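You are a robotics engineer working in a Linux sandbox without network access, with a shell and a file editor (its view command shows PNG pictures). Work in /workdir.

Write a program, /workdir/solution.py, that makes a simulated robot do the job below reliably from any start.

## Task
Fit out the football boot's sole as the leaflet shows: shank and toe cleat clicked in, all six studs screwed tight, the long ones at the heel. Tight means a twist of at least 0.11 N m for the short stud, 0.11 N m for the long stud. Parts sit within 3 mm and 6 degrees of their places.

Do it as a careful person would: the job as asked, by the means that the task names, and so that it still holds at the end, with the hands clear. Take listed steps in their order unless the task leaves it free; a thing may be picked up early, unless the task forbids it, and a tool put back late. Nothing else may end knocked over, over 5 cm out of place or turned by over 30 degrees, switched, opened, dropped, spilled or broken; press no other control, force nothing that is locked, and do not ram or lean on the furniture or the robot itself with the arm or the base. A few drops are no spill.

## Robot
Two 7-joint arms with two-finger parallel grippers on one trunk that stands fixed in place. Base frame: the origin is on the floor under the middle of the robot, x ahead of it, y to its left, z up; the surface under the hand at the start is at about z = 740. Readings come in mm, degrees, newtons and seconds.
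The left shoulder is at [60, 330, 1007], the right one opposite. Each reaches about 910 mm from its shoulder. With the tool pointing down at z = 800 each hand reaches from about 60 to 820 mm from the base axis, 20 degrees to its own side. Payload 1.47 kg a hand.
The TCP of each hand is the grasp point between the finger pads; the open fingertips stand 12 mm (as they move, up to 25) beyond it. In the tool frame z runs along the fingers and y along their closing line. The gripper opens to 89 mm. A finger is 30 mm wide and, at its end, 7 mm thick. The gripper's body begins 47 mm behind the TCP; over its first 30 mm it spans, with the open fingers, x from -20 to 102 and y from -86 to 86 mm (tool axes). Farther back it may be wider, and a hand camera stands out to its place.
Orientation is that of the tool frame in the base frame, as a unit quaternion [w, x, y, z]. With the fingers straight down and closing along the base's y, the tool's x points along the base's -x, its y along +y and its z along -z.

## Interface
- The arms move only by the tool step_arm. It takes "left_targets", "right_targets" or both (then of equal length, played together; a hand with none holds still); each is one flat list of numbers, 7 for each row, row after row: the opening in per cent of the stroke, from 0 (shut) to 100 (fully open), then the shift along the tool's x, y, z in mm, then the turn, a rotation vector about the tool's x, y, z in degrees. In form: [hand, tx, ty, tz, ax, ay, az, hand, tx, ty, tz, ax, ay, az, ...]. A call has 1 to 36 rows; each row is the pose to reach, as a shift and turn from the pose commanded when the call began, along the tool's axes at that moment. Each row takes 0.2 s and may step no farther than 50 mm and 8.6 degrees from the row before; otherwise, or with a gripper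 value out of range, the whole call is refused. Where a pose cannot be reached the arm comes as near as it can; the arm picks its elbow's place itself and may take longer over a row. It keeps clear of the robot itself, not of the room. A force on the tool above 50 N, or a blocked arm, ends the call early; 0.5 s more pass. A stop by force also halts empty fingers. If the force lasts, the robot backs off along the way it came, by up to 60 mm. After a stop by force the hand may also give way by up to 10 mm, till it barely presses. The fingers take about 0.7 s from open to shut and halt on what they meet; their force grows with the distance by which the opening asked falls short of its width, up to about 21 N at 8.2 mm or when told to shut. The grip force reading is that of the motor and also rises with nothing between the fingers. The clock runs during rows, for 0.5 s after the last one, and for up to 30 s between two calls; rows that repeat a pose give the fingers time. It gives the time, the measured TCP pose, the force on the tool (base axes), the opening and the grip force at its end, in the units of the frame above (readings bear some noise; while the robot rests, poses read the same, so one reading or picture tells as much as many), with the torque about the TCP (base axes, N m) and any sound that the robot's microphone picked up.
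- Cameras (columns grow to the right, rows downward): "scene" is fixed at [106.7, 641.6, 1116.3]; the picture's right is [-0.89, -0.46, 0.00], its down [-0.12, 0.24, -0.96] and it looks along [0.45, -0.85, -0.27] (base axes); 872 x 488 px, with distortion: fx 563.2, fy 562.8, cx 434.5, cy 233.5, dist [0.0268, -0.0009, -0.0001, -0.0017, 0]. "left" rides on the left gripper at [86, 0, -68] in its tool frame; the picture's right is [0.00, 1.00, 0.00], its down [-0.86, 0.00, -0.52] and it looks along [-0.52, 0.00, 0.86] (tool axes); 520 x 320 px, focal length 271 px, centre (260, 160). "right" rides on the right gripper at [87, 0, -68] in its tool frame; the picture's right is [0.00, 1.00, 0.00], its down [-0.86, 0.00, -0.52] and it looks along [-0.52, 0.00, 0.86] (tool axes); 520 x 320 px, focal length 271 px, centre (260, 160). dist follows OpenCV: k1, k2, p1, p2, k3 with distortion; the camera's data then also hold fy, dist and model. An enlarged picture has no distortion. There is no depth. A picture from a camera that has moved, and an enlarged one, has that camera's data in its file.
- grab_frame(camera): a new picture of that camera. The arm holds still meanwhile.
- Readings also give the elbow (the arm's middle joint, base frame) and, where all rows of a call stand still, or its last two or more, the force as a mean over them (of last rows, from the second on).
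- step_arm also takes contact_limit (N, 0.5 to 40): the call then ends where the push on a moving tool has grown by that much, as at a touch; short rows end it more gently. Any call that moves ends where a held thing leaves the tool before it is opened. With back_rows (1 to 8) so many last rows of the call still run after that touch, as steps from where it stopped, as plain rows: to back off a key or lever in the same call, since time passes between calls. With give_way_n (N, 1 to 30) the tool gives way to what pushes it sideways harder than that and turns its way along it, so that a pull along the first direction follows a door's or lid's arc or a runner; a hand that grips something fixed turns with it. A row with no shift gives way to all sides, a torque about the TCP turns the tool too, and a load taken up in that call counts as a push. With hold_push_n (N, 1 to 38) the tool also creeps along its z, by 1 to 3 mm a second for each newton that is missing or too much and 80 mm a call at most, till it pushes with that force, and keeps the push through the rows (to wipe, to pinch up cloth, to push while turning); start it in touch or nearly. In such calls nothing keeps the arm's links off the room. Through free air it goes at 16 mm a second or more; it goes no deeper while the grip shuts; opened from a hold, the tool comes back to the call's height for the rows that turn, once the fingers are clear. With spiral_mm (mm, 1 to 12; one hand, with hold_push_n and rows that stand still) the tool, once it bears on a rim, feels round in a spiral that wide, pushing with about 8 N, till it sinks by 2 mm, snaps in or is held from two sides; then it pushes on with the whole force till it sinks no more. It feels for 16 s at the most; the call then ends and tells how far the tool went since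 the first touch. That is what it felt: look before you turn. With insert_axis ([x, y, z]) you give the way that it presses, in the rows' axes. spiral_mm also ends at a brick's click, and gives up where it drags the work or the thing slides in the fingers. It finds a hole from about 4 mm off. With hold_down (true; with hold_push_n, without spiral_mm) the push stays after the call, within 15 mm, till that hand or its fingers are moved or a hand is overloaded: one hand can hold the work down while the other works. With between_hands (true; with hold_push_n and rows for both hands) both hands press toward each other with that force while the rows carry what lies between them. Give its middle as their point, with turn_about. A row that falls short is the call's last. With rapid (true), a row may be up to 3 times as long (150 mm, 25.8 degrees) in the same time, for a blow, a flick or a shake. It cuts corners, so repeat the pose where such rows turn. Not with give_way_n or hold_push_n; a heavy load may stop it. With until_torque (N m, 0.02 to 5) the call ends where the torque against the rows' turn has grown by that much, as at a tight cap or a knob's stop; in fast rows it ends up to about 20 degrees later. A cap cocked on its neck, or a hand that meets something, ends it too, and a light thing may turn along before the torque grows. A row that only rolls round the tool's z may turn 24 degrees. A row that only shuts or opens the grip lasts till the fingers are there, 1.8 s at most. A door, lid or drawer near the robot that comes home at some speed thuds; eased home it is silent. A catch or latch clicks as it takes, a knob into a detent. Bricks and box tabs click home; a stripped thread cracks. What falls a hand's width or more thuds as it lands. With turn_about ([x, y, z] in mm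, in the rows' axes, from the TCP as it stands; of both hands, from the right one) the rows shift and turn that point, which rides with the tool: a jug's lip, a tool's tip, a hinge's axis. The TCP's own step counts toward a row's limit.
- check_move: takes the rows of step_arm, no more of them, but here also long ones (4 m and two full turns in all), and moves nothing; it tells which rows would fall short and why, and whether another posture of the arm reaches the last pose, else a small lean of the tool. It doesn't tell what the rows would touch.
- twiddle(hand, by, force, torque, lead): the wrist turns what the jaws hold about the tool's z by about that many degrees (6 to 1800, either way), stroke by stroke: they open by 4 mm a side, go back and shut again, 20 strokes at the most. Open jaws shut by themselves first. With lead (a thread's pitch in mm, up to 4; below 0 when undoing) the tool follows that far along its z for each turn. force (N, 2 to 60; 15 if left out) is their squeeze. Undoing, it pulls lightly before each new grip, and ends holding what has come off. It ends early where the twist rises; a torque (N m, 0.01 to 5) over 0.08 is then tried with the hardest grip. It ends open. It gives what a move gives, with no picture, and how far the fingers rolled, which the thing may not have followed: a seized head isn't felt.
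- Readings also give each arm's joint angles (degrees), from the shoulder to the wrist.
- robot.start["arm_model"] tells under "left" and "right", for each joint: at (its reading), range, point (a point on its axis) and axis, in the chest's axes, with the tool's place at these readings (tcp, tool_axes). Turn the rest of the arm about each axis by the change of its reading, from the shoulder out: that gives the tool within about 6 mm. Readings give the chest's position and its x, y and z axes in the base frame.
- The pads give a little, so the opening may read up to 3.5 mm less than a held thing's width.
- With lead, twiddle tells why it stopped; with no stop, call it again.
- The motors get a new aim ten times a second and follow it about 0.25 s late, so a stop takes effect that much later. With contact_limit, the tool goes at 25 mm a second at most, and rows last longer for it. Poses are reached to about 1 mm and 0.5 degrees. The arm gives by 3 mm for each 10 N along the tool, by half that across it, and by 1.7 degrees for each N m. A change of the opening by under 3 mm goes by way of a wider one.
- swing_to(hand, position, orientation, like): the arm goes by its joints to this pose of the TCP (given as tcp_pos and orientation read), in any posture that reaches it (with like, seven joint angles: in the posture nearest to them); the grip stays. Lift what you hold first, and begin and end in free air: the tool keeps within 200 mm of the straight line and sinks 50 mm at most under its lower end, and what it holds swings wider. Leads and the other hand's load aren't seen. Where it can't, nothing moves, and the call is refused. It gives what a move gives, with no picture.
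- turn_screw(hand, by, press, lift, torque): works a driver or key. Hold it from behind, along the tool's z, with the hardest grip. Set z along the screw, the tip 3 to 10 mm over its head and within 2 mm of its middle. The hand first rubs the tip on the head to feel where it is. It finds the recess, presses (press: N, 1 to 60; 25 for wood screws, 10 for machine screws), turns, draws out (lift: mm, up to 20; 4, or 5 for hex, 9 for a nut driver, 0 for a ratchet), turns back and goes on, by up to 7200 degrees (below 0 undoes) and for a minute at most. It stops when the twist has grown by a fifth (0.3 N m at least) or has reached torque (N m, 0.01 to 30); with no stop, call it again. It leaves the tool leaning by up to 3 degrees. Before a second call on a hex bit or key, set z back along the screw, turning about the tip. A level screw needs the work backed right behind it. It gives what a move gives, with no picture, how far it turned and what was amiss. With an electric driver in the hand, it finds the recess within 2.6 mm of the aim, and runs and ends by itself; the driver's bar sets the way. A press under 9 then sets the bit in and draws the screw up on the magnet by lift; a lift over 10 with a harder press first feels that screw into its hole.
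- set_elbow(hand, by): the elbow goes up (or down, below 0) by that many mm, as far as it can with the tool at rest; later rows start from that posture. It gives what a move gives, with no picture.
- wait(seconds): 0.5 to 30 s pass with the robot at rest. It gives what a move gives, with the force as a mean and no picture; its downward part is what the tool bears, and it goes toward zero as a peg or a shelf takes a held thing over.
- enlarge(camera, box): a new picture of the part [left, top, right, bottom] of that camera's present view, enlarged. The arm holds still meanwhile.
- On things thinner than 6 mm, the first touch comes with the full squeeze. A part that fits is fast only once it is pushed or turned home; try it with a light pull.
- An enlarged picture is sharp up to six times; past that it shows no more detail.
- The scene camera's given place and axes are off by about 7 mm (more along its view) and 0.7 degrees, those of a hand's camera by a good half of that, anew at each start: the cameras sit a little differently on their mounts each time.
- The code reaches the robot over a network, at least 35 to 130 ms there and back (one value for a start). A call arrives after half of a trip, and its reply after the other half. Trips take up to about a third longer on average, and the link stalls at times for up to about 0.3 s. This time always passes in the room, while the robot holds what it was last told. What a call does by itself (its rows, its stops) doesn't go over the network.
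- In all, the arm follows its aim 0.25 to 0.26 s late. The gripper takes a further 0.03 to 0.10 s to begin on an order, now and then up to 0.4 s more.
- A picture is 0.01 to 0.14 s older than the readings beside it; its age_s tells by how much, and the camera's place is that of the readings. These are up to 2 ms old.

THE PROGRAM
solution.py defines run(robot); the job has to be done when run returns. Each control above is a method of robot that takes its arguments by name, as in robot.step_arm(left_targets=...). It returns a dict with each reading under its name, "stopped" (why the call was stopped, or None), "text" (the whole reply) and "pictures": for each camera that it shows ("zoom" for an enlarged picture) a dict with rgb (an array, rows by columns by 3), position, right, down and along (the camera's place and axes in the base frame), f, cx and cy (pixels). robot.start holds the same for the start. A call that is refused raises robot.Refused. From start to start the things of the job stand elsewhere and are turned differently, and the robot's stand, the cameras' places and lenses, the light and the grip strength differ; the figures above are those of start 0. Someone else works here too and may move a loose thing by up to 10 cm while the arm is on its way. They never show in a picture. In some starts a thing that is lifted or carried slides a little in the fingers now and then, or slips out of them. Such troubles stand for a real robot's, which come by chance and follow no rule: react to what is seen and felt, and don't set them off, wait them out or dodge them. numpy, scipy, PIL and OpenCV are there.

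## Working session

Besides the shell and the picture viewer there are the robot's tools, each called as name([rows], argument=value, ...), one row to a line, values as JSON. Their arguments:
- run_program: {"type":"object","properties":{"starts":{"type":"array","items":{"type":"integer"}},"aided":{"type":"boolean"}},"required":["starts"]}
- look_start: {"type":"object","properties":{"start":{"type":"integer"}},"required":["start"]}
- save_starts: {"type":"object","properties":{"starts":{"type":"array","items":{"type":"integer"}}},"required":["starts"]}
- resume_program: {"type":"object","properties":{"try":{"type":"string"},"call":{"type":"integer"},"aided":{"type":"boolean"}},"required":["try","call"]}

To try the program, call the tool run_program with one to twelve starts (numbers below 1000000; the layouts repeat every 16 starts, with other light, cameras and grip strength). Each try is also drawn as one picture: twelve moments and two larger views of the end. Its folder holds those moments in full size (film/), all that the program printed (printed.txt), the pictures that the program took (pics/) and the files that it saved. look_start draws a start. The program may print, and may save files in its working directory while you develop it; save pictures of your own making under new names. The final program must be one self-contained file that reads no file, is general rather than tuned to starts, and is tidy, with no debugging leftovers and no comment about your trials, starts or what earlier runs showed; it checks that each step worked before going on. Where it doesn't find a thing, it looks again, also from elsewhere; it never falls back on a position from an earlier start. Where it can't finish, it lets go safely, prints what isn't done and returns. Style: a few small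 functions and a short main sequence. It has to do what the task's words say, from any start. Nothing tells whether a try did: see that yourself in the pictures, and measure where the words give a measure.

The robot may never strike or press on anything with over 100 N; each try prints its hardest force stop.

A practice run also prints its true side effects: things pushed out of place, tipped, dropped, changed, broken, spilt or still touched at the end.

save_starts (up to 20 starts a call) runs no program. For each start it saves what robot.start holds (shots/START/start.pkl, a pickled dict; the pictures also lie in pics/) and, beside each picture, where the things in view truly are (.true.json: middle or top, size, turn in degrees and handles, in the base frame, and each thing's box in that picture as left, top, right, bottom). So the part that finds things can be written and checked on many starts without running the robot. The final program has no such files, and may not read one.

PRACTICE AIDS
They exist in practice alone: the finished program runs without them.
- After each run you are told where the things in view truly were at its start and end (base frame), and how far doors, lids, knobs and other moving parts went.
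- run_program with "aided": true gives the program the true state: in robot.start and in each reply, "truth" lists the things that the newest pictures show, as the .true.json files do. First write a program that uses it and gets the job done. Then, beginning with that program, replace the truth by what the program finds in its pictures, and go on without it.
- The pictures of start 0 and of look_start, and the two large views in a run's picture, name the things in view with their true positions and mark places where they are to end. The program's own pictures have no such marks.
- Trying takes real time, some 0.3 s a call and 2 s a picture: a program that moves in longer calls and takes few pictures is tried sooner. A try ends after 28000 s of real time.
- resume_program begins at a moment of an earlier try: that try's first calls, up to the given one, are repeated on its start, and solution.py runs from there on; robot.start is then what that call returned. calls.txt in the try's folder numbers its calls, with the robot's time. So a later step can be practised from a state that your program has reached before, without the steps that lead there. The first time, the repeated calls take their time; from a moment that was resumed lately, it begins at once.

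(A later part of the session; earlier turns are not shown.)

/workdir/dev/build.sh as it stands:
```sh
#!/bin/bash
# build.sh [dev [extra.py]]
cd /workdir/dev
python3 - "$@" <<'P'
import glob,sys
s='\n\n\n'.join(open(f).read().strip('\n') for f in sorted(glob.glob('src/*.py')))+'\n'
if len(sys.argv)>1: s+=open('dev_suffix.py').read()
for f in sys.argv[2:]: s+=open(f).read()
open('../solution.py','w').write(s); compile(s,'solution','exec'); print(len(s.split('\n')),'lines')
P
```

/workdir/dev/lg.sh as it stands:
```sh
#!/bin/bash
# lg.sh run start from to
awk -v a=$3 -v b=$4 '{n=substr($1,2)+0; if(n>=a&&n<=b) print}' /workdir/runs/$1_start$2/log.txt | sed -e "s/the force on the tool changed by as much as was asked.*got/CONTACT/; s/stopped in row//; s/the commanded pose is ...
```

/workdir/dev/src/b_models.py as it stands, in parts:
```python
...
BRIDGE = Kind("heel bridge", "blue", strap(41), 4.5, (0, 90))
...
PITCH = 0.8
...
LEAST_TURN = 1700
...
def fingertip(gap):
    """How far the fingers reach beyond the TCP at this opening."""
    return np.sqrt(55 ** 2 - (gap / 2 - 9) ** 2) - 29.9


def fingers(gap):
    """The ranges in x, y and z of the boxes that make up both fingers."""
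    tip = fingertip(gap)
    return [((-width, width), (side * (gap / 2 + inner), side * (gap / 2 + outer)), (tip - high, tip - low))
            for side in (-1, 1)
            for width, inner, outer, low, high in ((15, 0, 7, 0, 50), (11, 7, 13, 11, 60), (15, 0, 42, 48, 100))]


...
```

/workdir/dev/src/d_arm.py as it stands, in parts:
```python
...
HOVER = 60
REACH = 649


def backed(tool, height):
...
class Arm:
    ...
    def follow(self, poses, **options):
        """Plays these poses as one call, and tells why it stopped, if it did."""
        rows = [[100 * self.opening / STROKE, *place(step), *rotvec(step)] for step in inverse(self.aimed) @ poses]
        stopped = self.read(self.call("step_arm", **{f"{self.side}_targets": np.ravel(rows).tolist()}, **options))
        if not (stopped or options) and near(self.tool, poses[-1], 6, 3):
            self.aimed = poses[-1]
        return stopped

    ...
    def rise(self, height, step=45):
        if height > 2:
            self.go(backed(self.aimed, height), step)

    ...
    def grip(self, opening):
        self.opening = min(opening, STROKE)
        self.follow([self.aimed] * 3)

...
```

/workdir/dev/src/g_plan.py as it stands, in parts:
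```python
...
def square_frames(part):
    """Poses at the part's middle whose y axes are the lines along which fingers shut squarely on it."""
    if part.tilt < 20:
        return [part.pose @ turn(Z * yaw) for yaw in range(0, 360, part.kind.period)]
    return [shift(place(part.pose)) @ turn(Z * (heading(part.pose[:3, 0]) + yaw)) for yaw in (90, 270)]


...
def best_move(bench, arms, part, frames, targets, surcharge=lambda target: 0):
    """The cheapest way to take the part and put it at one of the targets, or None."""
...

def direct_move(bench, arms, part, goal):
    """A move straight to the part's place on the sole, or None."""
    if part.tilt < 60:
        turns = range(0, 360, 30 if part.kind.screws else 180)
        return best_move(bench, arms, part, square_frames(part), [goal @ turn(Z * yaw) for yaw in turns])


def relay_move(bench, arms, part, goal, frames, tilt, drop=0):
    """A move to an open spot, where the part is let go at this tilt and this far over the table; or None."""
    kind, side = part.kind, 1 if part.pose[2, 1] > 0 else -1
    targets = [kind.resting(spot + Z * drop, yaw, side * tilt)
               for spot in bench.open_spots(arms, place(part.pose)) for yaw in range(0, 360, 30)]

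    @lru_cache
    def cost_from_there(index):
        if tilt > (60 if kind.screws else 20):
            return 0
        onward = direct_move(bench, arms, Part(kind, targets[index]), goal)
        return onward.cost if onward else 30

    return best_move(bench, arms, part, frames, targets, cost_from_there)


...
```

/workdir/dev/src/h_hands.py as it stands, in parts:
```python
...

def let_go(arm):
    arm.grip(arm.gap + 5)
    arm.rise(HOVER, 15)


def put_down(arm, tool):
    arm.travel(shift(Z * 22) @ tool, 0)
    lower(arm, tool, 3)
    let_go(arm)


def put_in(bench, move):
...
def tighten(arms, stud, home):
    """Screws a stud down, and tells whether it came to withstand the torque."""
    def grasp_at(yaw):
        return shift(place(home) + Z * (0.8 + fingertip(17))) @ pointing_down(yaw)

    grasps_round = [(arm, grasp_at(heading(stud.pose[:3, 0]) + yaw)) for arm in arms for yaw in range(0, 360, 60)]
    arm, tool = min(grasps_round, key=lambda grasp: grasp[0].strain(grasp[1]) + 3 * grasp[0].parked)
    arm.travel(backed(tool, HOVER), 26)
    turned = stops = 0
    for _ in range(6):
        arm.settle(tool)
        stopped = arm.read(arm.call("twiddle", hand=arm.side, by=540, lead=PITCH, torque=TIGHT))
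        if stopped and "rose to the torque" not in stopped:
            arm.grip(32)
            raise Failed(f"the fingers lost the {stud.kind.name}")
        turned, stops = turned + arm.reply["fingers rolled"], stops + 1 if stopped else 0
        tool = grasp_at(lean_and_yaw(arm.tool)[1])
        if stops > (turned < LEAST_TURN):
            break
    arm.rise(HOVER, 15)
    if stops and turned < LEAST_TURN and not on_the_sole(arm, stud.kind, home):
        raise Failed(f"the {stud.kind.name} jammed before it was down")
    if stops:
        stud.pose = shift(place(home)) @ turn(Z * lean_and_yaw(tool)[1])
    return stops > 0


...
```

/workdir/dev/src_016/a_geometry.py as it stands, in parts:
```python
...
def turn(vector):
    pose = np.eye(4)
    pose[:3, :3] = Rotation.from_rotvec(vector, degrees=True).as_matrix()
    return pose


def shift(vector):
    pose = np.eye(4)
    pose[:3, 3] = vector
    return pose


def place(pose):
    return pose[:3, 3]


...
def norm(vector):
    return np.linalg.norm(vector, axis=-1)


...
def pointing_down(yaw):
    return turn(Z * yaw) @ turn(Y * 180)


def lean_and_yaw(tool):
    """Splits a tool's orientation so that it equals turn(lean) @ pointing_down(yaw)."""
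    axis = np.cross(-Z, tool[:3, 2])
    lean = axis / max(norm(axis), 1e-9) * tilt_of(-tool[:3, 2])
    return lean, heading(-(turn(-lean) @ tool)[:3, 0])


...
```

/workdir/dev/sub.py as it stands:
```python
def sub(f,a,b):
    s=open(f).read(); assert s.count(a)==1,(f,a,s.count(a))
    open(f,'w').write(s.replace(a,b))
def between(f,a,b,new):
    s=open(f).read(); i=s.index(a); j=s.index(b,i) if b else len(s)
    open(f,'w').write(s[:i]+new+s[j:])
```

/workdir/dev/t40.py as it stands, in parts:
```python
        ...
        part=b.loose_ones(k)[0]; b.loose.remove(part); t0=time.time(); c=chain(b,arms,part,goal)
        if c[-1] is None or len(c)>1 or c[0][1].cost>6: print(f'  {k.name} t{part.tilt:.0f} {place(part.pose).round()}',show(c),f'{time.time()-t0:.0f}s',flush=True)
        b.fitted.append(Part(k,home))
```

```bash
cd /workdir/dev; cp -r src src_017; python3 - <<'E'
from sub import *
sub('src/b_models.py','((15, 0, 7, 0, 50), (11, 7, 13, 11, 60), (15, 0, 42, 48, 100))','((15, 0, 7, 0, 50), (7.5, 7, 13.5, 7.5, 60), (15, 0, 42, 48, 100))')
between('src/g_plan.py','def direct_move','def relay_move','''def direct_move(bench, arms, part, goal):
    """A move straight to the part's place on the sole, or None. The bridge is held aside, to clear the shank's end."""
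    if part.tilt < 60:
        frames = [frame @ shift(X * along) for frame in square_frames(part) for along in ((-7, 7) if part.kind is BRIDGE else (0,))]
        turns = range(0, 360, 30 if part.kind.screws else 180)
        return best_move(bench, arms, part, frames, [goal @ turn(Z * yaw) for yaw in turns])


''')
between('src/h_hands.py','def let_go','def put_down','''def let_go(arm):
    """Eases off, so that no push flicks the part away, then opens a little and lifts clear."""
    for _ in range(2):
        force = arm.reply[f"{arm.side}_force"] @ arm.tool[:3, :3]
        if norm(force) > 5:
            arm.follow([arm.aimed @ shift(0.8 * force * GIVE)] * 2)
    arm.grip(arm.gap + 5)
    arm.rise(HOVER, 15)


''')
sub('src/d_arm.py','REACH = 649\n','REACH = 649\nGIVE = np.array([0.15, 0.15, 0.3])\n')
sub('src/h_hands.py','''    def grasp_at(yaw):
        return shift(place(home) + Z * (0.8 + fingertip(17))) @ pointing_down(yaw)
''','''    def grasp_at(yaw, turned=0):
        thread_left = np.clip((LEAST_TURN - turned) * PITCH / 360, -1, 1.6)
        return shift(place(home) + Z * (0.8 + thread_left + fingertip(17))) @ pointing_down(yaw)
''')
sub('src/h_hands.py','tool = grasp_at(lean_and_yaw(arm.tool)[1])','tool = grasp_at(lean_and_yaw(arm.tool)[1], turned)')
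E
export OMP_NUM_THREADS=1 OPENBLAS_NUM_THREADS=1
sed -i "s/if c\[-1\] is None or len(c)>1 or c\[0\]\[1\].cost>6: print(f'  {k.name} t{part.tilt:.0f} {place(part.pose).round()}',show(c),/if c[-1] is None or len(c)>1 or c[0][1].cost>6 or k is BRIDGE: print(f'  {k.name} t{part.tilt:.0f} {place(part.pose).round()}',show(c),c[-1] and place(c[-1][1].held).round(),/" t40.py
(python3 t40.py 0 1 2 3 4 5 6 7 > o1.txt &  python3 t40.py 8 9 10 11 12 13 14 15 > o2.txt; wait); cat o1.txt o2.txt | tr '\n' '|' | sed 's/|layout/\nlayout/g'
```

```text
layout 0 11 True|  forefoot rail t0 [760.  54. 745.] dir:l12.8t20>20 [-11.  -0.  23.] 0s|  forefoot rail t0 [521. 222. 745.] dir:l6.3t0>0 [ 0.  0. 23.] 0s|  heel bridge t0 [500. 134. 745.] dir:l6.7t0>0 [18.  0. 22.] 0s
layout 1 11 True|  forefoot rail t0 [327. 131. 745.] dir:r6.2t0>0 [-4.  0. 23.] 0s|  heel bridge t0 [397. 296. 745.] dir:l7.5t0>0 [-18.   0.  22.] 0s
layout 2 11 True|  heel bridge t0 [526. 145. 745.] dir:l7.1t0>0 [18. -0. 22.] 1s
layout 3 11 True|  forefoot rail t0 [488. 172. 745.] cle:l14.5t24>24 dir:r3.1t0>0 [ 0.  0. 23.] 16s|  heel bridge t0 [381. 201. 745.] dir:l7.5t0>0 [-18.   0.  22.] 0s|  short stud t90 [ 463. -131.  749.] cle:r6.3t25>25 rai:l14.9t0>49 dir:r5.0t10>29 [ 4.  0. 22.] 14s|  short stud t90 [ 407. -134.  749.] cle:r1.6t0>0 rai:r14.8t0>49 dir:l5.3t10>29 [-8.  0. 22.] 11s
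layout 4 11 True|  heel bridge t0 [545. 152. 744.] dir:l6.7t0>0 [-18.   0.  22.] 0s|  short stud t90 [ 491. -216.  748.] cle:r11.4t30>30 rai:l15.0t0>49 dir:r4.4t20>19 [ 4.  0. 22.] 15s|  long stud t104 [ 403. -330.  749.] rai:r21.2t10>54 dir:l4.7t20>19 [ 4.  0. 22.] 4s
layout 5 11 True|  forefoot rail t0 [624. 193. 744.] dir:l10.7t20>20 [11. -0. 23.] 0s|  heel bridge t0 [574. 320. 744.] dir:l6.5t0>0 [-18.   0.  22.] 0s
layout 6 11 True|  toe cleat t180 [571. 324. 745.] rai:l15.1t10>58 rai:r11.8t10>56 dir:r1.8t0>0 [ 0.  0. 22.] 6s|  heel bridge t0 [417. 245. 745.] dir:l8.2t0>0 [-18.   0.  22.] 0s
layout 7 11 True|  toe cleat t0 [785. 122. 749.] dir:l7.6t20>20 [-11.   0.  21.] 0s|  forefoot rail t0 [533. 280. 745.] dir:l9.4t10>10 [-11.   0.  23.] 0s|  heel bridge t0 [760. 230. 745.] dir:l10.5t0>0 [18.  0. 22.] 0s|  long stud t0 [ 638. -272.  760.] dir:r10.1t10>10 [-11.   0.  23.] 0s|  long stud t0 [ 477. -238.  750.] dir:r6.3t10>10 [-0. -0. 22.] 1s
layout 8 11 True|  forefoot rail t0 [341.  37. 745.] dir:l10.3t20>20 [11. -0. 23.] 0s|  heel bridge t0 [430. 302. 745.] dir:l7.2t0>0 [18. -0. 22.] 1s|  short stud t0 [535.  42. 750.] dir:l6.5t30>30 [ 8.  0. 22.] 1s|  short stud t0 [ 361. -114.  750.] cle:r4.7t5>5 dir:l1.4t0>0 [ 0. -0. 22.] 17s
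layout 9 11 True|  heel bridge t0 [541. 155. 745.] dir:l7.2t0>0 [-18.   0.  22.] 0s|  short stud t0 [ 527. -176.  750.] dir:r10.1t30>30 [11.  0. 23.] 0s
layout 10 11 True|  heel bridge t0 [339. 220. 745.] dir:l8.6t0>0 [-18.  -0.  22.] 0s|  short stud t0 [ 418. -265.  750.] cle:r5.2t5>5 dir:l1.6t0>0 [ 0.  0. 22.] 17s
layout 11 11 True|  forefoot rail t0 [716.   8. 745.] cle:l12.5t5>5 dir:l3.2t0>0 [ 0.  0. 23.] 15s|  heel bridge t0 [549. 264. 745.] dir:l6.6t0>0 [-18.   0.  22.] 1s|  long stud t0 [ 542. -224.  760.] dir:r10.0t10>10 [-11.   0.  23.] 1s
layout 12 11 True|  heel bridge t0 [412. 228. 745.] dir:l7.3t0>0 [-18.   0.  22.] 0s|  long stud t104 [ 529. -228.  749.] rai:r17.0t10>54 dir:l6.1t10>29 [ 4.  0. 22.] 3s
layout 13 11 True|  forefoot rail t0 [400. -40. 745.] cle:r15.9t25>25 dir:r3.8t0>0 [-0. -0. 23.] 20s|  heel bridge t0 [419. 134. 745.] dir:l6.8t0>0 [18. -0. 22.] 0s|  short stud t90 [ 393. -284.  749.] rai:r16.2t0>49 dir:r5.5t0>39 [ 8.  0. 22.] 3s|  long stud t104 [ 468. -382.  750.] rai:r16.6t10>54 dir:r5.7t0>39 [ 8.  0. 22.] 4s
layout 14 11 True|  heel bridge t0 [587. 107. 745.] dir:l6.7t0>0 [-18.   0.  22.] 0s
layout 15 11 True|  heel bridge t0 [534. 177. 745.] dir:l6.5t0>0 [-18.   0.  22.] 0s|  short stud t90 [ 441. -182.  749.] cle:r8.4t24>24 rai:l14.7t0>49 dir:r4.5t20>19 [ 4.  0. 22.] 13s|
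```

```bash
cd /workdir; dev/build.sh dev; cp solution.py dev/sol_019.py
```

```text
1326 lines
```

run_program(starts=[100,101,102,103,104,105,106,107,108,109,110,111])

```text
start 100: the program ran to its end; ended at 1642 s after 631 calls; force stops 2, the hardest at 50 N; side effects: none; picture: runs/019_start100/film.png
truly, at the start (base frame, mm): forefoot rail middle [337.0, -49.0, 744.0], turned 136.0 degrees; forefoot rail middle [343.0, 124.0, 744.0], turned 64.0 degrees; heel bridge middle [545.0, 152.0, 744.0], turned -98.0 degrees; arch shank middle [612.0, 301.0, 746.0], turned -162.0 degrees; toe cleat middle [548.0, 90.0, 747.0], turned -124.0 degrees; short stud middle [338.0, -119.0, 750.0], turned 107.0 degrees; short stud middle [392.0, -393.0, 750.0], turned -8.0 degrees; short stud middle [491.0, -216.0, 748.0], turned 102.0 degrees; short stud middle [548.0, -286.0, 750.0], turned -157.0 degrees; long stud middle [402.0, -329.0, 749.0], turned 43.0 degrees; long stud middle [489.0, -371.0, 762.0], turned -5.0 degrees
truly, at the end (base frame, mm): forefoot rail middle [517.0, -120.0, 877.0], turned -90.0 degrees; forefoot rail middle [469.0, -121.0, 877.0], turned 90.0 degrees; heel bridge middle [495.0, -14.0, 877.0], turned 0.0 degrees; arch shank middle [495.0, -58.0, 879.0], turned 90.0 degrees; toe cleat middle [491.0, -177.0, 880.0], turned -90.0 degrees; short stud middle [518.0, -145.0, 885.0], turned -15.0 degrees; short stud middle [469.0, -97.0, 885.0], turned -78.0 degrees; short stud middle [518.0, -97.0, 885.0], turned -137.0 degrees; short stud middle [469.0, -145.0, 885.0], turned 104.0 degrees; long stud middle [402.0, -329.0, 749.0], turned 43.0 degrees; long stud middle [489.0, -371.0, 762.0], turned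 -5.0 degrees
Trying again: step_arm was refused: row 1 steps farther than a row can; nothing moved.
Trying again: the fingers lost the short stud.
Trying again: the fingers lost the short stud.
Trying again: the fingers lost the short stud.
Trying again: the fingers lost the short stud.
Trying again: the fingers lost the short stud.
Trying again: the fingers lost the short stud.
Trying again: the fingers lost the short stud.
Trying again: the fingers lost the short stud.
Trying again: the fingers lost the short stud.
Trying again: the fingers lost the short stud.
Trying again: the fingers lost the short stud.
Trying again: the fingers lost the short stud.
Trying again: the fingers lost the short stud.
Stopped, as the short stud could not be fitted. Not done: short stud, long stud, long stud.

start 101: the program ran to its end; ended at 1618 s after 503 calls; force stops 0; side effects: none; picture: runs/019_start101/film.png
truly, at the start (base frame, mm): forefoot rail middle [342.0, 10.0, 744.0], turned 76.0 degrees; forefoot rail middle [625.0, 193.0, 744.0], turned 74.0 degrees; heel bridge middle [574.0, 321.0, 744.0], turned -55.0 degrees; arch shank middle [678.0, 301.0, 746.0], turned 118.0 degrees; toe cleat middle [730.0, 255.0, 747.0], turned -141.0 degrees; short stud middle [455.0, 4.0, 750.0], turned 133.0 degrees; short stud middle [415.0, -189.0, 750.0], turned 54.0 degrees; short stud middle [539.0, -129.0, 760.0], turned -56.0 degrees; short stud middle [539.0, -175.0, 760.0], turned -39.0 degrees; long stud middle [377.0, -139.0, 752.0], turned -168.0 degrees; long stud middle [458.0, -250.0, 750.0], turned -81.0 degrees
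truly, at the end (base frame, mm): forefoot rail middle [567.0, 29.0, 877.0], turned 90.0 degrees; forefoot rail middle [519.0, 29.0, 877.0], turned -90.0 degrees; heel bridge middle [544.0, 136.0, 877.0], turned 0.0 degrees; arch shank middle [545.0, 92.0, 879.0], turned 90.0 degrees; toe cleat middle [541.0, -27.0, 880.0], turned -90.0 degrees; short stud middle [567.0, 53.0, 885.0], turned -137.0 degrees; short stud middle [518.0, 5.0, 885.0], turned -13.0 degrees; short stud middle [518.0, 53.0, 885.0], turned -137.0 degrees; short stud middle [567.0, 5.0, 885.0], turned -133.0 degrees; long stud middle [524.0, 136.0, 887.0], turned 106.0 degrees; long stud middle [565.0, 136.0, 887.0], turned -14.0 degrees; red scrap tray middle [575.0, 740.0, 760.0], turned -90.0 degrees

start 102: the program ran to its end; ended at 1538 s after 480 calls; force stops 0; side effects: none; picture: runs/019_start102/film.png
truly, at the start (base frame, mm): forefoot rail middle [553.0, 146.0, 744.0], turned 153.0 degrees; forefoot rail middle [348.0, 275.0, 744.0], turned 49.0 degrees; heel bridge middle [417.0, 247.0, 744.0], turned -73.0 degrees; arch shank middle [601.0, 418.0, 746.0], turned -59.0 degrees; toe cleat middle [572.0, 326.0, 747.0], turned 154.0 degrees; short stud middle [291.0, 29.0, 750.0], turned -3.0 degrees; short stud middle [391.0, -221.0, 760.0], turned -73.0 degrees; short stud middle [353.0, 13.0, 750.0], turned 127.0 degrees; short stud middle [439.0, -175.0, 760.0], turned -39.0 degrees; long stud middle [281.0, -34.0, 752.0], turned -66.0 degrees; long stud middle [527.0, -227.0, 752.0], turned 62.0 degrees
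truly, at the end (base frame, mm): forefoot rail middle [468.0, 29.0, 877.0], turned 90.0 degrees; forefoot rail middle [419.0, 29.0, 877.0], turned -90.0 degrees; heel bridge middle [445.0, 136.0, 877.0], turned 180.0 degrees; arch shank middle [445.0, 92.0, 879.0], turned -90.0 degrees; toe cleat middle [441.0, -27.0, 880.0], turned 90.0 degrees; short stud middle [418.0, 5.0, 885.0], turned -137.0 degrees; short stud middle [418.0, 53.0, 885.0], turned -166.0 degrees; short stud middle [467.0, 53.0, 885.0], turned 164.0 degrees; short stud middle [467.0, 5.0, 885.0], turned -135.0 degrees; long stud middle [424.0, 136.0, 887.0], turned -134.0 degrees; long stud middle [465.0, 136.0, 887.0], turned 15.0 degrees

start 103: the program ran to its end; ended at 1776 s after 524 calls; force stops 0; side effects: none; picture: runs/019_start103/film.png
truly, at the start (base frame, mm): forefoot rail middle [535.0, 281.0, 744.0], turned 109.0 degrees; forefoot rail middle [523.0, 134.0, 744.0], turned 133.0 degrees; heel bridge middle [761.0, 231.0, 744.0], turned -64.0 degrees; arch shank middle [686.0, 327.0, 746.0], turned -122.0 degrees; toe cleat middle [786.0, 122.0, 747.0], turned 103.0 degrees; short stud middle [493.0, -59.0, 750.0], turned -178.0 degrees; short stud middle [529.0, -315.0, 750.0], turned 162.0 degrees; short stud middle [639.0, -179.0, 760.0], turned -56.0 degrees; short stud middle [639.0, -225.0, 760.0], turned -39.0 degrees; long stud middle [480.0, -236.0, 752.0], turned -95.0 degrees; long stud middle [639.0, -271.0, 762.0], turned -5.0 degrees
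truly, at the end (base frame, mm): forefoot rail middle [619.0, -20.0, 877.0], turned 90.0 degrees; forefoot rail middle [668.0, -21.0, 877.0], turned 90.0 degrees; heel bridge middle [644.0, 86.0, 877.0], turned 0.0 degrees; arch shank middle [645.0, 42.0, 879.0], turned 90.0 degrees; short stud middle [668.0, -45.0, 885.0], turned 42.0 degrees; short stud middle [667.0, 3.0, 885.0], turned 103.0 degrees; short stud middle [618.0, 3.0, 885.0], turned -137.0 degrees; long stud middle [624.0, 86.0, 887.0], turned 104.0 degrees; long stud middle [665.0, 86.0, 887.0], turned -75.0 degrees; red scrap tray middle [675.0, 690.0, 760.0], turned -90.0 degrees

start 104: the program ran to its end; ended at 905 s after 447 calls; force stops 2, the hardest at 50 N; side effects: none; picture: runs/019_start104/film.png
truly, at the start (base frame, mm): forefoot rail middle [557.0, 97.0, 744.0], turned 155.0 degrees; forefoot rail middle [343.0, 40.0, 744.0], turned -129.0 degrees; heel bridge middle [431.0, 303.0, 744.0], turned -70.0 degrees; arch shank middle [552.0, 396.0, 746.0], turned 6.0 degrees; toe cleat middle [536.0, 308.0, 747.0], turned 7.0 degrees; short stud middle [361.0, -115.0, 750.0], turned -141.0 degrees; short stud middle [253.0, -187.0, 750.0], turned 50.0 degrees; short stud middle [537.0, 43.0, 750.0], turned -12.0 degrees; short stud middle [582.0, -111.0, 750.0], turned -74.0 degrees; long stud middle [255.0, -118.0, 752.0], turned -48.0 degrees; long stud middle [597.0, -221.0, 752.0], turned -162.0 degrees
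truly, at the end (base frame, mm): forefoot rail middle [468.0, 29.0, 877.0], turned 90.0 degrees; forefoot rail middle [418.0, 29.0, 877.0], turned -90.0 degrees; heel bridge middle [445.0, 136.0, 877.0], turned 0.0 degrees; arch shank middle [445.0, 92.0, 879.0], turned -90.0 degrees; toe cleat middle [441.0, -27.0, 880.0], turned 90.0 degrees; short stud middle [361.0, -115.0, 750.0], turned -141.0 degrees; short stud middle [253.0, -187.0, 750.0], turned 50.0 degrees; short stud middle [537.0, 43.0, 750.0], turned -12.0 degrees; short stud middle [418.0, 5.0, 885.0], turned 165.0 degrees; long stud middle [255.0, -118.0, 752.0], turned -48.0 degrees; long stud middle [597.0, -221.0, 752.0], turned -162.0 degrees; red scrap tray middle [475.0, 740.0, 760.0], turned -90.0 degrees; new roughing drum middle [315.0, 780.0, 758.0], turned -90.0 degrees
Trying again: the left arm was stopped: stopped in row 3 (left hand): the held thing left the tool; the commanded pose is now the measured one.
Trying again: the fingers lost the short stud.
Trying again: the fingers lost the short stud.
Trying again: the fingers lost the short stud.
Trying again: the fingers lost the short stud.
Trying again: the fingers lost the short stud.
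Trying again: the fingers lost the short stud.
Trying again: the fingers lost the short stud.
Trying again: the fingers lost the short stud.
Trying again: the fingers lost the short stud.
Trying again: the fingers lost the short stud.
Trying again: the fingers lost the short stud.
Trying again: the fingers lost the short stud.
Trying again: the fingers lost the short stud.
Trying again: the fingers lost the short stud.
Trying again: the fingers lost the short stud.
Trying again: the fingers lost the short stud.
Stopped, as the short stud could not be fitted. Not done: short stud, short stud, short stud, short stud, long stud, long stud.

start 105: the program ran to its end; ended at 1622 s after 520 calls; force stops 0; side effects: none; picture: runs/019_start105/film.png
truly, at the start (base frame, mm): forefoot rail middle [626.0, 258.0, 744.0], turned 81.0 degrees; forefoot rail middle [468.0, 304.0, 744.0], turned -137.0 degrees; heel bridge middle [542.0, 155.0, 744.0], turned -87.0 degrees; arch shank middle [448.0, 214.0, 746.0], turned -109.0 degrees; toe cleat middle [706.0, 10.0, 747.0], turned 166.0 degrees; short stud middle [422.0, -163.0, 750.0], turned 45.0 degrees; short stud middle [410.0, -351.0, 750.0], turned 136.0 degrees; short stud middle [526.0, -177.0, 750.0], turned 32.0 degrees; short stud middle [539.0, -275.0, 760.0], turned -39.0 degrees; long stud middle [358.0, -281.0, 752.0], turned -81.0 degrees; long stud middle [539.0, -321.0, 762.0], turned -5.0 degrees
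truly, at the end (base frame, mm): forefoot rail middle [567.0, -71.0, 877.0], turned -90.0 degrees; forefoot rail middle [519.0, -70.0, 877.0], turned 90.0 degrees; heel bridge middle [544.0, 36.0, 877.0], turned -179.0 degrees; arch shank middle [545.0, -8.0, 879.0], turned 90.0 degrees; toe cleat middle [541.0, -127.0, 880.0], turned 90.0 degrees; short stud middle [519.0, -95.0, 885.0], turned -17.0 degrees; short stud middle [568.0, -95.0, 885.0], turned 44.0 degrees; short stud middle [568.0, -47.0, 885.0], turned -101.0 degrees; short stud middle [519.0, -47.0, 885.0], turned -134.0 degrees; long stud middle [524.0, 36.0, 887.0], turned -164.0 degrees; long stud middle [565.0, 36.0, 887.0], turned -136.0 degrees
Trying again: the toe cleat did not go in.

start 106: the program ran to its end; ended at 2964 s after 1255 calls; force stops 2, the hardest at 50 N; side effects: none; picture: runs/019_start106/film.png
truly, at the start (base frame, mm): forefoot rail middle [562.0, 124.0, 744.0], turned 9.0 degrees; forefoot rail middle [367.0, 381.0, 744.0], turned -150.0 degrees; heel bridge middle [340.0, 221.0, 744.0], turned -90.0 degrees; arch shank middle [683.0, 339.0, 746.0], turned 171.0 degrees; toe cleat middle [551.0, 307.0, 747.0], turned -103.0 degrees; short stud middle [292.0, 32.0, 750.0], turned -95.0 degrees; short stud middle [418.0, -266.0, 750.0], turned 109.0 degrees; short stud middle [557.0, -110.0, 750.0], turned 140.0 degrees; short stud middle [554.0, -44.0, 750.0], turned 96.0 degrees; long stud middle [256.0, -154.0, 752.0], turned 99.0 degrees; long stud middle [628.0, -108.0, 752.0], turned 9.0 degrees
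truly, at the end (base frame, mm): forefoot rail middle [468.0, 29.0, 877.0], turned -90.0 degrees; forefoot rail middle [418.0, 29.0, 877.0], turned 90.0 degrees; heel bridge middle [444.0, 136.0, 877.0], turned 0.0 degrees; arch shank middle [445.0, 92.0, 879.0], turned 90.0 degrees; toe cleat middle [441.0, -27.0, 880.0], turned -90.0 degrees; short stud middle [292.0, 32.0, 750.0], turned -95.0 degrees; short stud middle [418.0, -266.0, 750.0], turned 109.0 degrees; short stud middle [418.0, 5.0, 885.0], turned 46.0 degrees; short stud middle [467.0, 5.0, 885.0], turned -15.0 degrees; long stud middle [256.0, -154.0, 752.0], turned 99.0 degrees; long stud middle [628.0, -108.0, 752.0], turned 9.0 degrees; red scrap tray middle [475.0, 740.0, 760.0], turned -90.0 degrees; new roughing drum middle [315.0, 780.0, 758.0], turned -90.0 degrees
Trying again: the shank is not where it was expected.
Trying again: the shank is not where it was expected.
Trying again: the shank is not where it was expected.
Trying again: the shank is not where it was expected.
Trying again: the shank is not where it was expected.
Trying again: the shank is not where it was expected.
Trying again: the shank is not where it was expected.
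Trying again: the shank is not where it was expected.
Trying again: the shank is not where it was expected.
Trying again: the fingers lost the short stud.
Trying again: the fingers lost the short stud.
Trying again: the fingers lost the short stud.
Trying again: the fingers lost the short stud.
Trying again: the fingers lost the short stud.
Trying again: the fingers lost the short stud.
Trying again: the fingers lost the short stud.
Trying again: the fingers lost the short stud.
Trying again: the fingers lost the short stud.
Trying again: the fingers lost the short stud.
Trying again: the fingers lost the short stud.
Trying again: the fingers lost the short stud.
Trying again: the fingers lost the short stud.
Trying again: the fingers lost the short stud.
Trying again: the fingers lost the short stud.
Trying again: the fingers lost the short stud.
Stopped, as the short stud could not be fitted. Not done: short stud, short stud, short stud, long stud, long stud.

start 107: the program ran to its end; ended at 960 s after 460 calls; force stops 0; side effects: none; picture: runs/019_start107/film.png
truly, at the start (base frame, mm): forefoot rail middle [472.0, 196.0, 744.0], turned -39.0 degrees; forefoot rail middle [716.0, 9.0, 744.0], turned 178.0 degrees; heel bridge middle [549.0, 265.0, 744.0], turned -85.0 degrees; arch shank middle [661.0, 194.0, 746.0], turned 109.0 degrees; toe cleat middle [696.0, 131.0, 747.0], turned -146.0 degrees; short stud middle [449.0, -60.0, 750.0], turned -39.0 degrees; short stud middle [541.0, -271.0, 760.0], turned -73.0 degrees; short stud middle [657.0, -128.0, 750.0], turned -92.0 degrees; short stud middle [703.0, -123.0, 750.0], turned 53.0 degrees; long stud middle [541.0, -225.0, 762.0], turned -22.0 degrees; long stud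 middle [706.0, -270.0, 752.0], turned 55.0 degrees
truly, at the end (base frame, mm): forefoot rail middle [617.0, -20.0, 877.0], turned -91.0 degrees; forefoot rail middle [569.0, -21.0, 877.0], turned 90.0 degrees; heel bridge middle [595.0, 86.0, 877.0], turned 0.0 degrees; arch shank middle [595.0, 42.0, 879.0], turned 90.0 degrees; toe cleat middle [591.0, -77.0, 880.0], turned -90.0 degrees; short stud middle [569.0, -45.0, 885.0], turned 162.0 degrees; short stud middle [541.0, -271.0, 760.0], turned -73.0 degrees; short stud middle [657.0, -128.0, 750.0], turned -92.0 degrees; short stud middle [703.0, -123.0, 750.0], turned 53.0 degrees; long stud middle [541.0, -225.0, 762.0], turned -22.0 degrees; long stud middle [706.0, -270.0, 752.0], turned 55.0 degrees; new roughing drum middle [465.0, 730.0, 758.0], turned -90.0 degrees; red scrap tray middle [625.0, 690.0, 760.0], turned -90.0 degrees
Trying again: the fingers lost the short stud.
Trying again: the fingers lost the short stud.
Trying again: the fingers lost the short stud.
Trying again: the fingers lost the short stud.
Trying again: the fingers lost the short stud.
Trying again: the fingers lost the short stud.
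Trying again: the fingers lost the short stud.
Trying again: the fingers lost the short stud.
Trying again: the fingers lost the short stud.
Trying again: the fingers lost the short stud.
Trying again: the fingers lost the short stud.
Trying again: the fingers lost the short stud.
Trying again: the fingers lost the short stud.
Trying again: the fingers lost the short stud.
Trying again: the fingers lost the short stud.
Trying again: the fingers lost the short stud.
Stopped, as the short stud could not be fitted. Not done: short stud, short stud, short stud, short stud, long stud, long stud.

start 108: the program ran to its end; ended at 1732 s after 557 calls; force stops 0; side effects: none; picture: runs/019_start108/film.png
truly, at the start (base frame, mm): forefoot rail middle [347.0, 145.0, 744.0], turned -144.0 degrees; forefoot rail middle [585.0, 212.0, 744.0], turned -150.0 degrees; heel bridge middle [413.0, 229.0, 744.0], turned -113.0 degrees; arch shank middle [610.0, 307.0, 746.0], turned -166.0 degrees; toe cleat middle [666.0, 278.0, 747.0], turned 39.0 degrees; short stud middle [353.0, -10.0, 750.0], turned -120.0 degrees; short stud middle [411.0, -252.0, 750.0], turned -105.0 degrees; short stud middle [415.0, -46.0, 750.0], turned -8.0 degrees; short stud middle [489.0, -175.0, 760.0], turned -39.0 degrees; long stud middle [350.0, -169.0, 752.0], turned 76.0 degrees; long stud middle [529.0, -228.0, 749.0], turned -62.0 degrees
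truly, at the end (base frame, mm): forefoot rail middle [469.0, 29.0, 877.0], turned 90.0 degrees; forefoot rail middle [518.0, 29.0, 877.0], turned 90.0 degrees; heel bridge middle [495.0, 136.0, 877.0], turned 180.0 degrees; arch shank middle [495.0, 92.0, 879.0], turned 90.0 degrees; toe cleat middle [491.0, -27.0, 880.0], turned 90.0 degrees; short stud middle [468.0, 5.0, 885.0], turned 106.0 degrees; short stud middle [517.0, 5.0, 885.0], turned -161.0 degrees; short stud middle [517.0, 53.0, 885.0], turned 44.0 degrees; short stud middle [468.0, 53.0, 885.0], turned -135.0 degrees; long stud middle [474.0, 136.0, 887.0], turned -14.0 degrees; long stud middle [515.0, 136.0, 887.0], turned -72.0 degrees
Trying again: the fingers cannot get at the shank.

start 109: the program ran to its end; ended at 1500 s after 553 calls; force stops 0; side effects: fb stud1 on the floor; picture: runs/019_start109/film.png
truly, at the start (base frame, mm): forefoot rail middle [399.0, -41.0, 744.0], turned -103.0 degrees; forefoot rail middle [333.0, 175.0, 744.0], turned -58.0 degrees; heel bridge middle [420.0, 135.0, 744.0], turned -95.0 degrees; arch shank middle [709.0, 123.0, 746.0], turned 159.0 degrees; toe cleat middle [562.0, 184.0, 747.0], turned -106.0 degrees; short stud middle [354.0, -159.0, 750.0], turned 25.0 degrees; short stud middle [392.0, -286.0, 748.0], turned 175.0 degrees; short stud middle [589.0, -168.0, 750.0], turned 41.0 degrees; short stud middle [547.0, -198.0, 750.0], turned -172.0 degrees; long stud middle [339.0, -306.0, 752.0], turned 101.0 degrees; long stud middle [470.0, -383.0, 749.0], turned -20.0 degrees
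truly, at the end (base frame, mm): forefoot rail middle [469.0, -71.0, 877.0], turned -90.0 degrees; forefoot rail middle [518.0, -71.0, 877.0], turned -90.0 degrees; heel bridge middle [494.0, 36.0, 877.0], turned 0.0 degrees; arch shank middle [495.0, -8.0, 879.0], turned 90.0 degrees; toe cleat middle [491.0, -127.0, 880.0], turned -90.0 degrees; short stud middle [468.0, -47.0, 885.0], turned -137.0 degrees; short stud middle [468.0, -95.0, 885.0], turned -135.0 degrees; short stud middle [517.0, -95.0, 885.0], turned 163.0 degrees; long stud middle [339.0, -306.0, 752.0], turned 101.0 degrees; long stud middle [470.0, -383.0, 749.0], turned -20.0 degrees; red scrap tray middle [525.0, 640.0, 760.0], turned -90.0 degrees; new roughing drum middle [365.0, 680.0, 758.0], turned -90.0 degrees; spindle guard middle [508.0, 880.0, 847.0], turned -90.0 degrees; brass brush middle [495.0, 880.0, 844.0], turned -90.0 degrees; worn roughing drum middle [495.0, 880.0, 800.0], turned -90.0 degrees
Trying again: the forefoot rail did not come up.
Trying again: the forefoot rail did not come up.
Trying again: the right arm was stopped: stopped in row 3 (right hand): the held thing left the tool; the commanded pose is now the measured one.
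Stopped, as no short stud was found. Not done: short stud, long stud, long stud.

start 110: the program ran to its end; ended at 1732 s after 564 calls; force stops 0; side effects: none; picture: runs/019_start110/film.png
truly, at the start (base frame, mm): forefoot rail middle [657.0, -140.0, 744.0], turned 97.0 degrees; forefoot rail middle [361.0, 36.0, 744.0], turned 17.0 degrees; heel bridge middle [588.0, 107.0, 744.0], turned -121.0 degrees; arch shank middle [656.0, 45.0, 746.0], turned 75.0 degrees; toe cleat middle [666.0, -19.0, 747.0], turned -111.0 degrees; short stud middle [461.0, -277.0, 750.0], turned -55.0 degrees; short stud middle [512.0, -416.0, 750.0], turned -111.0 degrees; short stud middle [683.0, -220.0, 750.0], turned -96.0 degrees; short stud middle [645.0, -232.0, 750.0], turned -89.0 degrees; long stud middle [344.0, -242.0, 752.0], turned 9.0 degrees; long stud middle [670.0, -399.0, 752.0], turned -40.0 degrees
truly, at the end (base frame, mm): forefoot rail middle [568.0, -121.0, 877.0], turned 90.0 degrees; forefoot rail middle [518.0, -121.0, 877.0], turned 90.0 degrees; heel bridge middle [545.0, -14.0, 877.0], turned -180.0 degrees; arch shank middle [545.0, -58.0, 879.0], turned 90.0 degrees; toe cleat middle [541.0, -177.0, 880.0], turned -90.0 degrees; short stud middle [567.0, -145.0, 885.0], turned -166.0 degrees; short stud middle [567.0, -97.0, 885.0], turned -75.0 degrees; short stud middle [519.0, -97.0, 885.0], turned 136.0 degrees; short stud middle [519.0, -145.0, 885.0], turned 166.0 degrees; long stud middle [566.0, -14.0, 887.0], turned -15.0 degrees; long stud middle [525.0, -14.0, 887.0], turned -135.0 degrees; new roughing drum middle [415.0, 630.0, 758.0], turned -90.0 degrees; red scrap tray middle [575.0, 590.0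, 760.0], turned -90.0 degrees; spindle guard middle [558.0, 830.0, 847.0], turned -90.0 degrees; brass brush middle [545.0, 830.0, 844.0], turned -90.0 degrees; worn roughing drum middle [545.0, 830.0, 800.0], turned -90.0 degrees
Trying again: the short stud did not come up.

start 111: the program ran to its end; ended at 1830 s after 583 calls; force stops 0; side effects: none; picture: runs/019_start111/film.png
truly, at the start (base frame, mm): forefoot rail middle [364.0, 242.0, 744.0], turned 170.0 degrees; forefoot rail middle [306.0, 41.0, 744.0], turned -25.0 degrees; heel bridge middle [535.0, 178.0, 744.0], turned -62.0 degrees; arch shank middle [581.0, 322.0, 746.0], turned 115.0 degrees; toe cleat middle [600.0, 3.0, 747.0], turned -20.0 degrees; short stud middle [355.0, -238.0, 750.0], turned -149.0 degrees; short stud middle [309.0, -257.0, 750.0], turned -128.0 degrees; short stud middle [440.0, -182.0, 748.0], turned -7.0 degrees; short stud middle [543.0, -138.0, 750.0], turned 109.0 degrees; long stud middle [243.0, -287.0, 752.0], turned -83.0 degrees; long stud middle [439.0, -321.0, 762.0], turned -5.0 degrees; leaflet middle [741.0, -38.0, 873.0], turned -87.0 degrees
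truly, at the end (base frame, mm): forefoot rail middle [418.0, -70.0, 877.0], turned 90.0 degrees; forefoot rail middle [468.0, -71.0, 877.0], turned -90.0 degrees; heel bridge middle [445.0, 36.0, 877.0], turned 0.0 degrees; arch shank middle [445.0, -8.0, 879.0], turned 90.0 degrees; toe cleat middle [441.0, -127.0, 880.0], turned -90.0 degrees; short stud middle [419.0, -47.0, 885.0], turned 103.0 degrees; short stud middle [468.0, -95.0, 885.0], turned 165.0 degrees; short stud middle [468.0, -47.0, 885.0], turned 74.0 degrees; short stud middle [419.0, -95.0, 885.0], turned 46.0 degrees; long stud middle [424.0, 36.0, 887.0], turned -134.0 degrees; long stud middle [465.0, 36.0, 887.0], turned -76.0 degrees; red scrap tray middle [475.0, 640.0, 760.0], turned -90.0 degrees; new roughing drum middle [315.0, 680.0, 758.0], turned -90.0 degrees; spindle guard middle [458.0, 880.0, 847.0], turned -90.0 degrees; brass brush middle [445.0, 880.0, 844.0], turned -90.0 degrees; worn roughing drum middle [445.0, 880.0, 800.0], turned -90.0 degrees
Trying again: step_arm was refused: row 1 steps farther than a row can; nothing moved.
```

```bash
cd /workdir; for s in 107 104 106 100; do echo == $s; n=$(grep -m1 "fingers lost" runs/019_start$s/log.txt | awk '{print substr($1,2)}'); dev/lg.sh 019 $s $((n-25)) $((n+45)) 250 | grep -v "plan\|identify"; done
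```

```text
== 107
[240 440s] right {'contact_limit': 6} [569.8, -44, 910.6] F [1.2, -0.3, 0.6] gap 17.0 [" 18 (right hand): CONTACT"]
[240 440s] lowered, off [-0.1 0.1 0.2]
[241 446s] right {spiral} [569.4, -44.2, 910.3] F [0.8, -0.2, 0.2] gap 16.9 [' [-0.4, -0.2, -0.3]', ' 3 (right hand): SANK; ']
[244 449s] on sole short stud True score 0.64 off [ 0.1 -0.1 0. ] yaw 30.2 
[250 492s] right twiddle {'by': 540} [568.6, -44.6, 912.1] F [-0.2, 0, -0.1] gap 26.1 ['fingers rolled: 540.0', 'strokes: 5']
[255 534s] right twiddle {'by': 540} [568.6, -45.1, 913.2] F [1, -0.4, 0.3] gap 26.1 ['fingers rolled: 540.0', 'strokes: 5']
[260 585s] right twiddle {'by': 540} [568, -44.4, 919.9] F [0.5, -0.2, 1.3] gap 0.2 ['fingers rolled: 520.0', 'strokes: 5', 'stopped: the grip shut on nothing']
[261 586s] tighten FAILED: the fingers lost the short stud
[266 595s] on sole short stud True score 0.64 off [1.1 0.8 0. ] yaw 32.3 
[272 603s] right twiddle {'by': 540} [568.7, -44.4, 919.9] F [-0.3, 2, 2.8] gap 0.1 ['fingers rolled: 0.0', 'strokes: 0', 'stopped: the jaws are shut, and hold nothing']
[273 604s] tighten FAILED: the fingers lost the short stud
[278 613s] on sole short stud True score 0.65 off [-0.5 -0.1 0. ] yaw 29.2 
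[284 622s] right twiddle {'by': 540} [567.6, -44.9, 920] F [-0.4, -0.2, 0.5] gap 0.0 ['fingers rolled: 0.0', 'strokes: 0', 'stopped: the grip shut on nothing']
[285 623s] tighten FAILED: the fingers lost the short stud
[290 633s] on sole short stud True score 0.66 off [-0.3 -0.3 0. ] yaw 26.5 
[296 641s] right twiddle {'by': 540} [569.1, -44.7, 919.8] F [0, -0.1, 1.2] gap 0.0 ['fingers rolled: 0.0', 'strokes: 0', 'stopped: the grip shut on nothing']
[297 643s] tighten FAILED: the fingers lost the short stud
[304 654s] on sole short stud True score 0.67 off [-0.5 -0.3 0. ] yaw 23.4 
== 104
[235 401s] right {spiral} [419.1, 5.2, 909.5] F [0.8, 0.2, 0.5] gap 16.4 [' [0, -0.5, -1.8]', ' 3 (right hand): SANK; ']
[238 404s] on sole short stud True score 0.64 off [ 0.1 -0.2 0. ] yaw 30.3 
[244 447s] right twiddle {'by': 540} [419.3, 4.8, 911.5] F [0.4, -0.3, 0.3] gap 26.2 ['fingers rolled: 540.0', 'strokes: 5']
[249 488s] right twiddle {'by': 540} [418.6, 4.9, 911.3] F [-0.8, -0.4, 0.2] gap 26.2 ['fingers rolled: 540.0', 'strokes: 5']
[254 530s] right twiddle {'by': 540} [418.8, 4.8, 911.7] F [0.3, 0.6, 0.1] gap 26.2 ['fingers rolled: 540.0', 'strokes: 5']
[259 569s] right twiddle {'by': 540} [418.5, 4.2, 919.3] F [-0.6, 0.7, 1.5] gap 0.1 ['fingers rolled: 285.0', 'strokes: 4', 'stopped: the grip shut on nothing']
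[260 570s] tighten FAILED: the fingers lost the short stud
[265 579s] on sole short stud True score 0.64 off [-0.1 0.3 0. ] yaw 45.6 
[271 599s] left twiddle {'by': 540} [417.6, 6.6, 919.4] F [0.8, 0, -0.2] gap 0.2 ['fingers rolled: 1.0', 'strokes: 1', 'stopped: the grip shut on nothing']
[272 601s] tighten FAILED: the fingers lost the short stud
[277 610s] on sole short stud True score 0.65 off [-0.3 0.1 0. ] yaw 45.6 
[283 619s] left twiddle {'by': 540} [418.9, 5.8, 919.4] F [0.7, 0.2, 0.8] gap 0.1 ['fingers rolled: 0.0', 'strokes: 0', 'stopped: the grip shut on nothing']
[284 620s] tighten FAILED: the fingers lost the short stud
[289 629s] on sole short stud True score 0.64 off [-0.2 0.2 0. ] yaw 45.8 
[295 637s] left twiddle {'by': 540} [419.4, 4.7, 919.5] F [0, 0.1, 0.8] gap 0.0 ['stopped: the force on the tool passed its limit at 50 N (the readings are from after the stop); ', 'fingers rolled: 0.0', 'strokes: 0']
[296 639s] tighten FAILED: the fingers lost the short stud
[301 647s] on sole short stud True score 0.65 off [-0.4 0. 0. ] yaw 45.8 
== 106
[1037 2466s] right {'contact_limit': 6} [469, 5.8, 912.2] F [0.9, -0.9, 0.4] gap 16.5 [" 18 (right hand): CONTACT"]
[1037 2466s] lowered, off [0.3 0. 0.2]
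[1038 2473s] right {spiral} [468.6, 5.4, 911.9] F [0.2, 0, 0.5] gap 16.5 [' [-0.4, -0.5, -0.3]', ' 3 (right hand): SANK; ']
[1041 2476s] on sole short stud True score 0.64 off [-0.2 -0.2 0. ] yaw 30.7 
[1047 2519s] right twiddle {'by': 540} [467.7, 5.4, 912.6] F [0.2, 0.8, -0.5] gap 26.1 ['fingers rolled: 540.0', 'strokes: 5']
[1052 2560s] right twiddle {'by': 540} [468, 5.2, 912.5] F [0.3, 0.9, 0.1] gap 26.1 ['fingers rolled: 540.0', 'strokes: 5']
[1057 2578s] right twiddle {'by': 540} [467.3, 5.3, 921] F [-0.2, -0.3, 1.1] gap 0.0 ['fingers rolled: 31.0', 'strokes: 1', 'stopped: the grip shut on nothing']
[1058 2580s] tighten FAILED: the fingers lost the short stud
[1063 2588s] on sole short stud True score 0.62 off [ 0.6 -0.8 0. ] yaw 61.6 
[1069 2632s] left twiddle {'by': 540} [467.6, 5.4, 911] F [-0.5, -1, 0] gap 26.2 ['fingers rolled: 540.0', 'strokes: 5']
[1074 2638s] left twiddle {'by': 540} [467.4, 5.8, 919.7] F [0.8, -0.8, 1.7] gap 0.0 ['fingers rolled: 0.0', 'strokes: 0', 'stopped: the jaws are shut, and hold nothing']
[1075 2640s] tighten FAILED: the fingers lost the short stud
[1080 2648s] on sole short stud True score 0.63 off [-0.8 -0.2 0. ] yaw 6.0 
[1086 2667s] left twiddle {'by': 540} [467.5, 4.2, 919.6] F [0.4, 1.2, 0.4] gap 0.0 ['fingers rolled: 1.0', 'strokes: 1', 'stopped: the grip shut on nothing']
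[1087 2668s] tighten FAILED: the fingers lost the short stud
[1092 2677s] on sole short stud True score 0.63 off [-0.7 -0.2 0. ] yaw 2.6 
[1098 2686s] left twiddle {'by': 540} [466.4, 6, 919.8] F [-0.4, 0.2, 0.1] gap 0.0 ['fingers rolled: 0.0', 'strokes: 0', 'stopped: the grip shut on nothing']
[1099 2687s] tighten FAILED: the fingers lost the short stud
== 100
[455 1228s] right {spiral} [508.4, -91.8, 906.3] F [1.7, 1.6, -0.5] gap 19.5 [' [-0.4, 0.1, -1.1]', ' 3 (right hand): SANK; ']
[458 1231s] on sole short stud True score 0.68 off [0.1 0.1 0. ] yaw 57.5 
[464 1276s] right twiddle {'by': 540} [517.3, -96.5, 911.5] F [1.2, 1.1, 0] gap 25.9 ['fingers rolled: 540.0', 'strokes: 5']
[469 1318s] right twiddle {'by': 540} [518.7, -96.7, 911.6] F [-0.2, 0.1, -0.7] gap 25.9 ['fingers rolled: 540.0', 'strokes: 5']
[474 1359s] right twiddle {'by': 540} [518, -96.8, 912.2] F [0.1, 0.2, -0.6] gap 25.9 ['fingers rolled: 540.0', 'strokes: 5']
[479 1391s] right twiddle {'by': 540} [517.2, -96.9, 919.4] F [-0.6, 0.4, 0.6] gap 0.2 ['fingers rolled: 251.0', 'strokes: 3', 'stopped: the grip shut on nothing']
[480 1392s] tighten FAILED: the fingers lost the short stud
[485 1401s] on sole short stud True score 0.67 off [ 0.1 -0.1 0. ] yaw 48.2 
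[491 1410s] right twiddle {'by': 540} [518.8, -95.5, 919.5] F [0.5, 0.1, 0.4] gap 0.0 ['stopped: the force on the tool passed its limit at 50 N (the readings are from after the stop); ', 'fingers rolled: 0.0', 'strokes: 0']
[492 1412s] tighten FAILED: the fingers lost the short stud
[497 1420s] on sole short stud True score 0.66 off [0.2 0.3 0. ] yaw 48.2 
[503 1428s] right twiddle {'by': 540} [517.2, -96.5, 919.3] F [1, -0.3, 1.3] gap 0.0 ['fingers rolled: 0.0', 'strokes: 0', 'stopped: the grip shut on nothing']
[504 1430s] tighten FAILED: the fingers lost the short stud
[509 1438s] on sole short stud True score 0.66 off [0.1 0. 0. ] yaw 48.4 
[515 1460s] right twiddle {'by': 540} [518.5, -95.8, 919] F [-0.6, 0.2, 0.5] gap 0.1 ['fingers rolled: 11.0', 'strokes: 1', 'stopped: the grip shut on nothing']
[516 1461s] tighten FAILED: the fingers lost the short stud
[521 1470s] on sole short stud True score 0.64 off [0.2 0.2 0. ] yaw 42.4 
```

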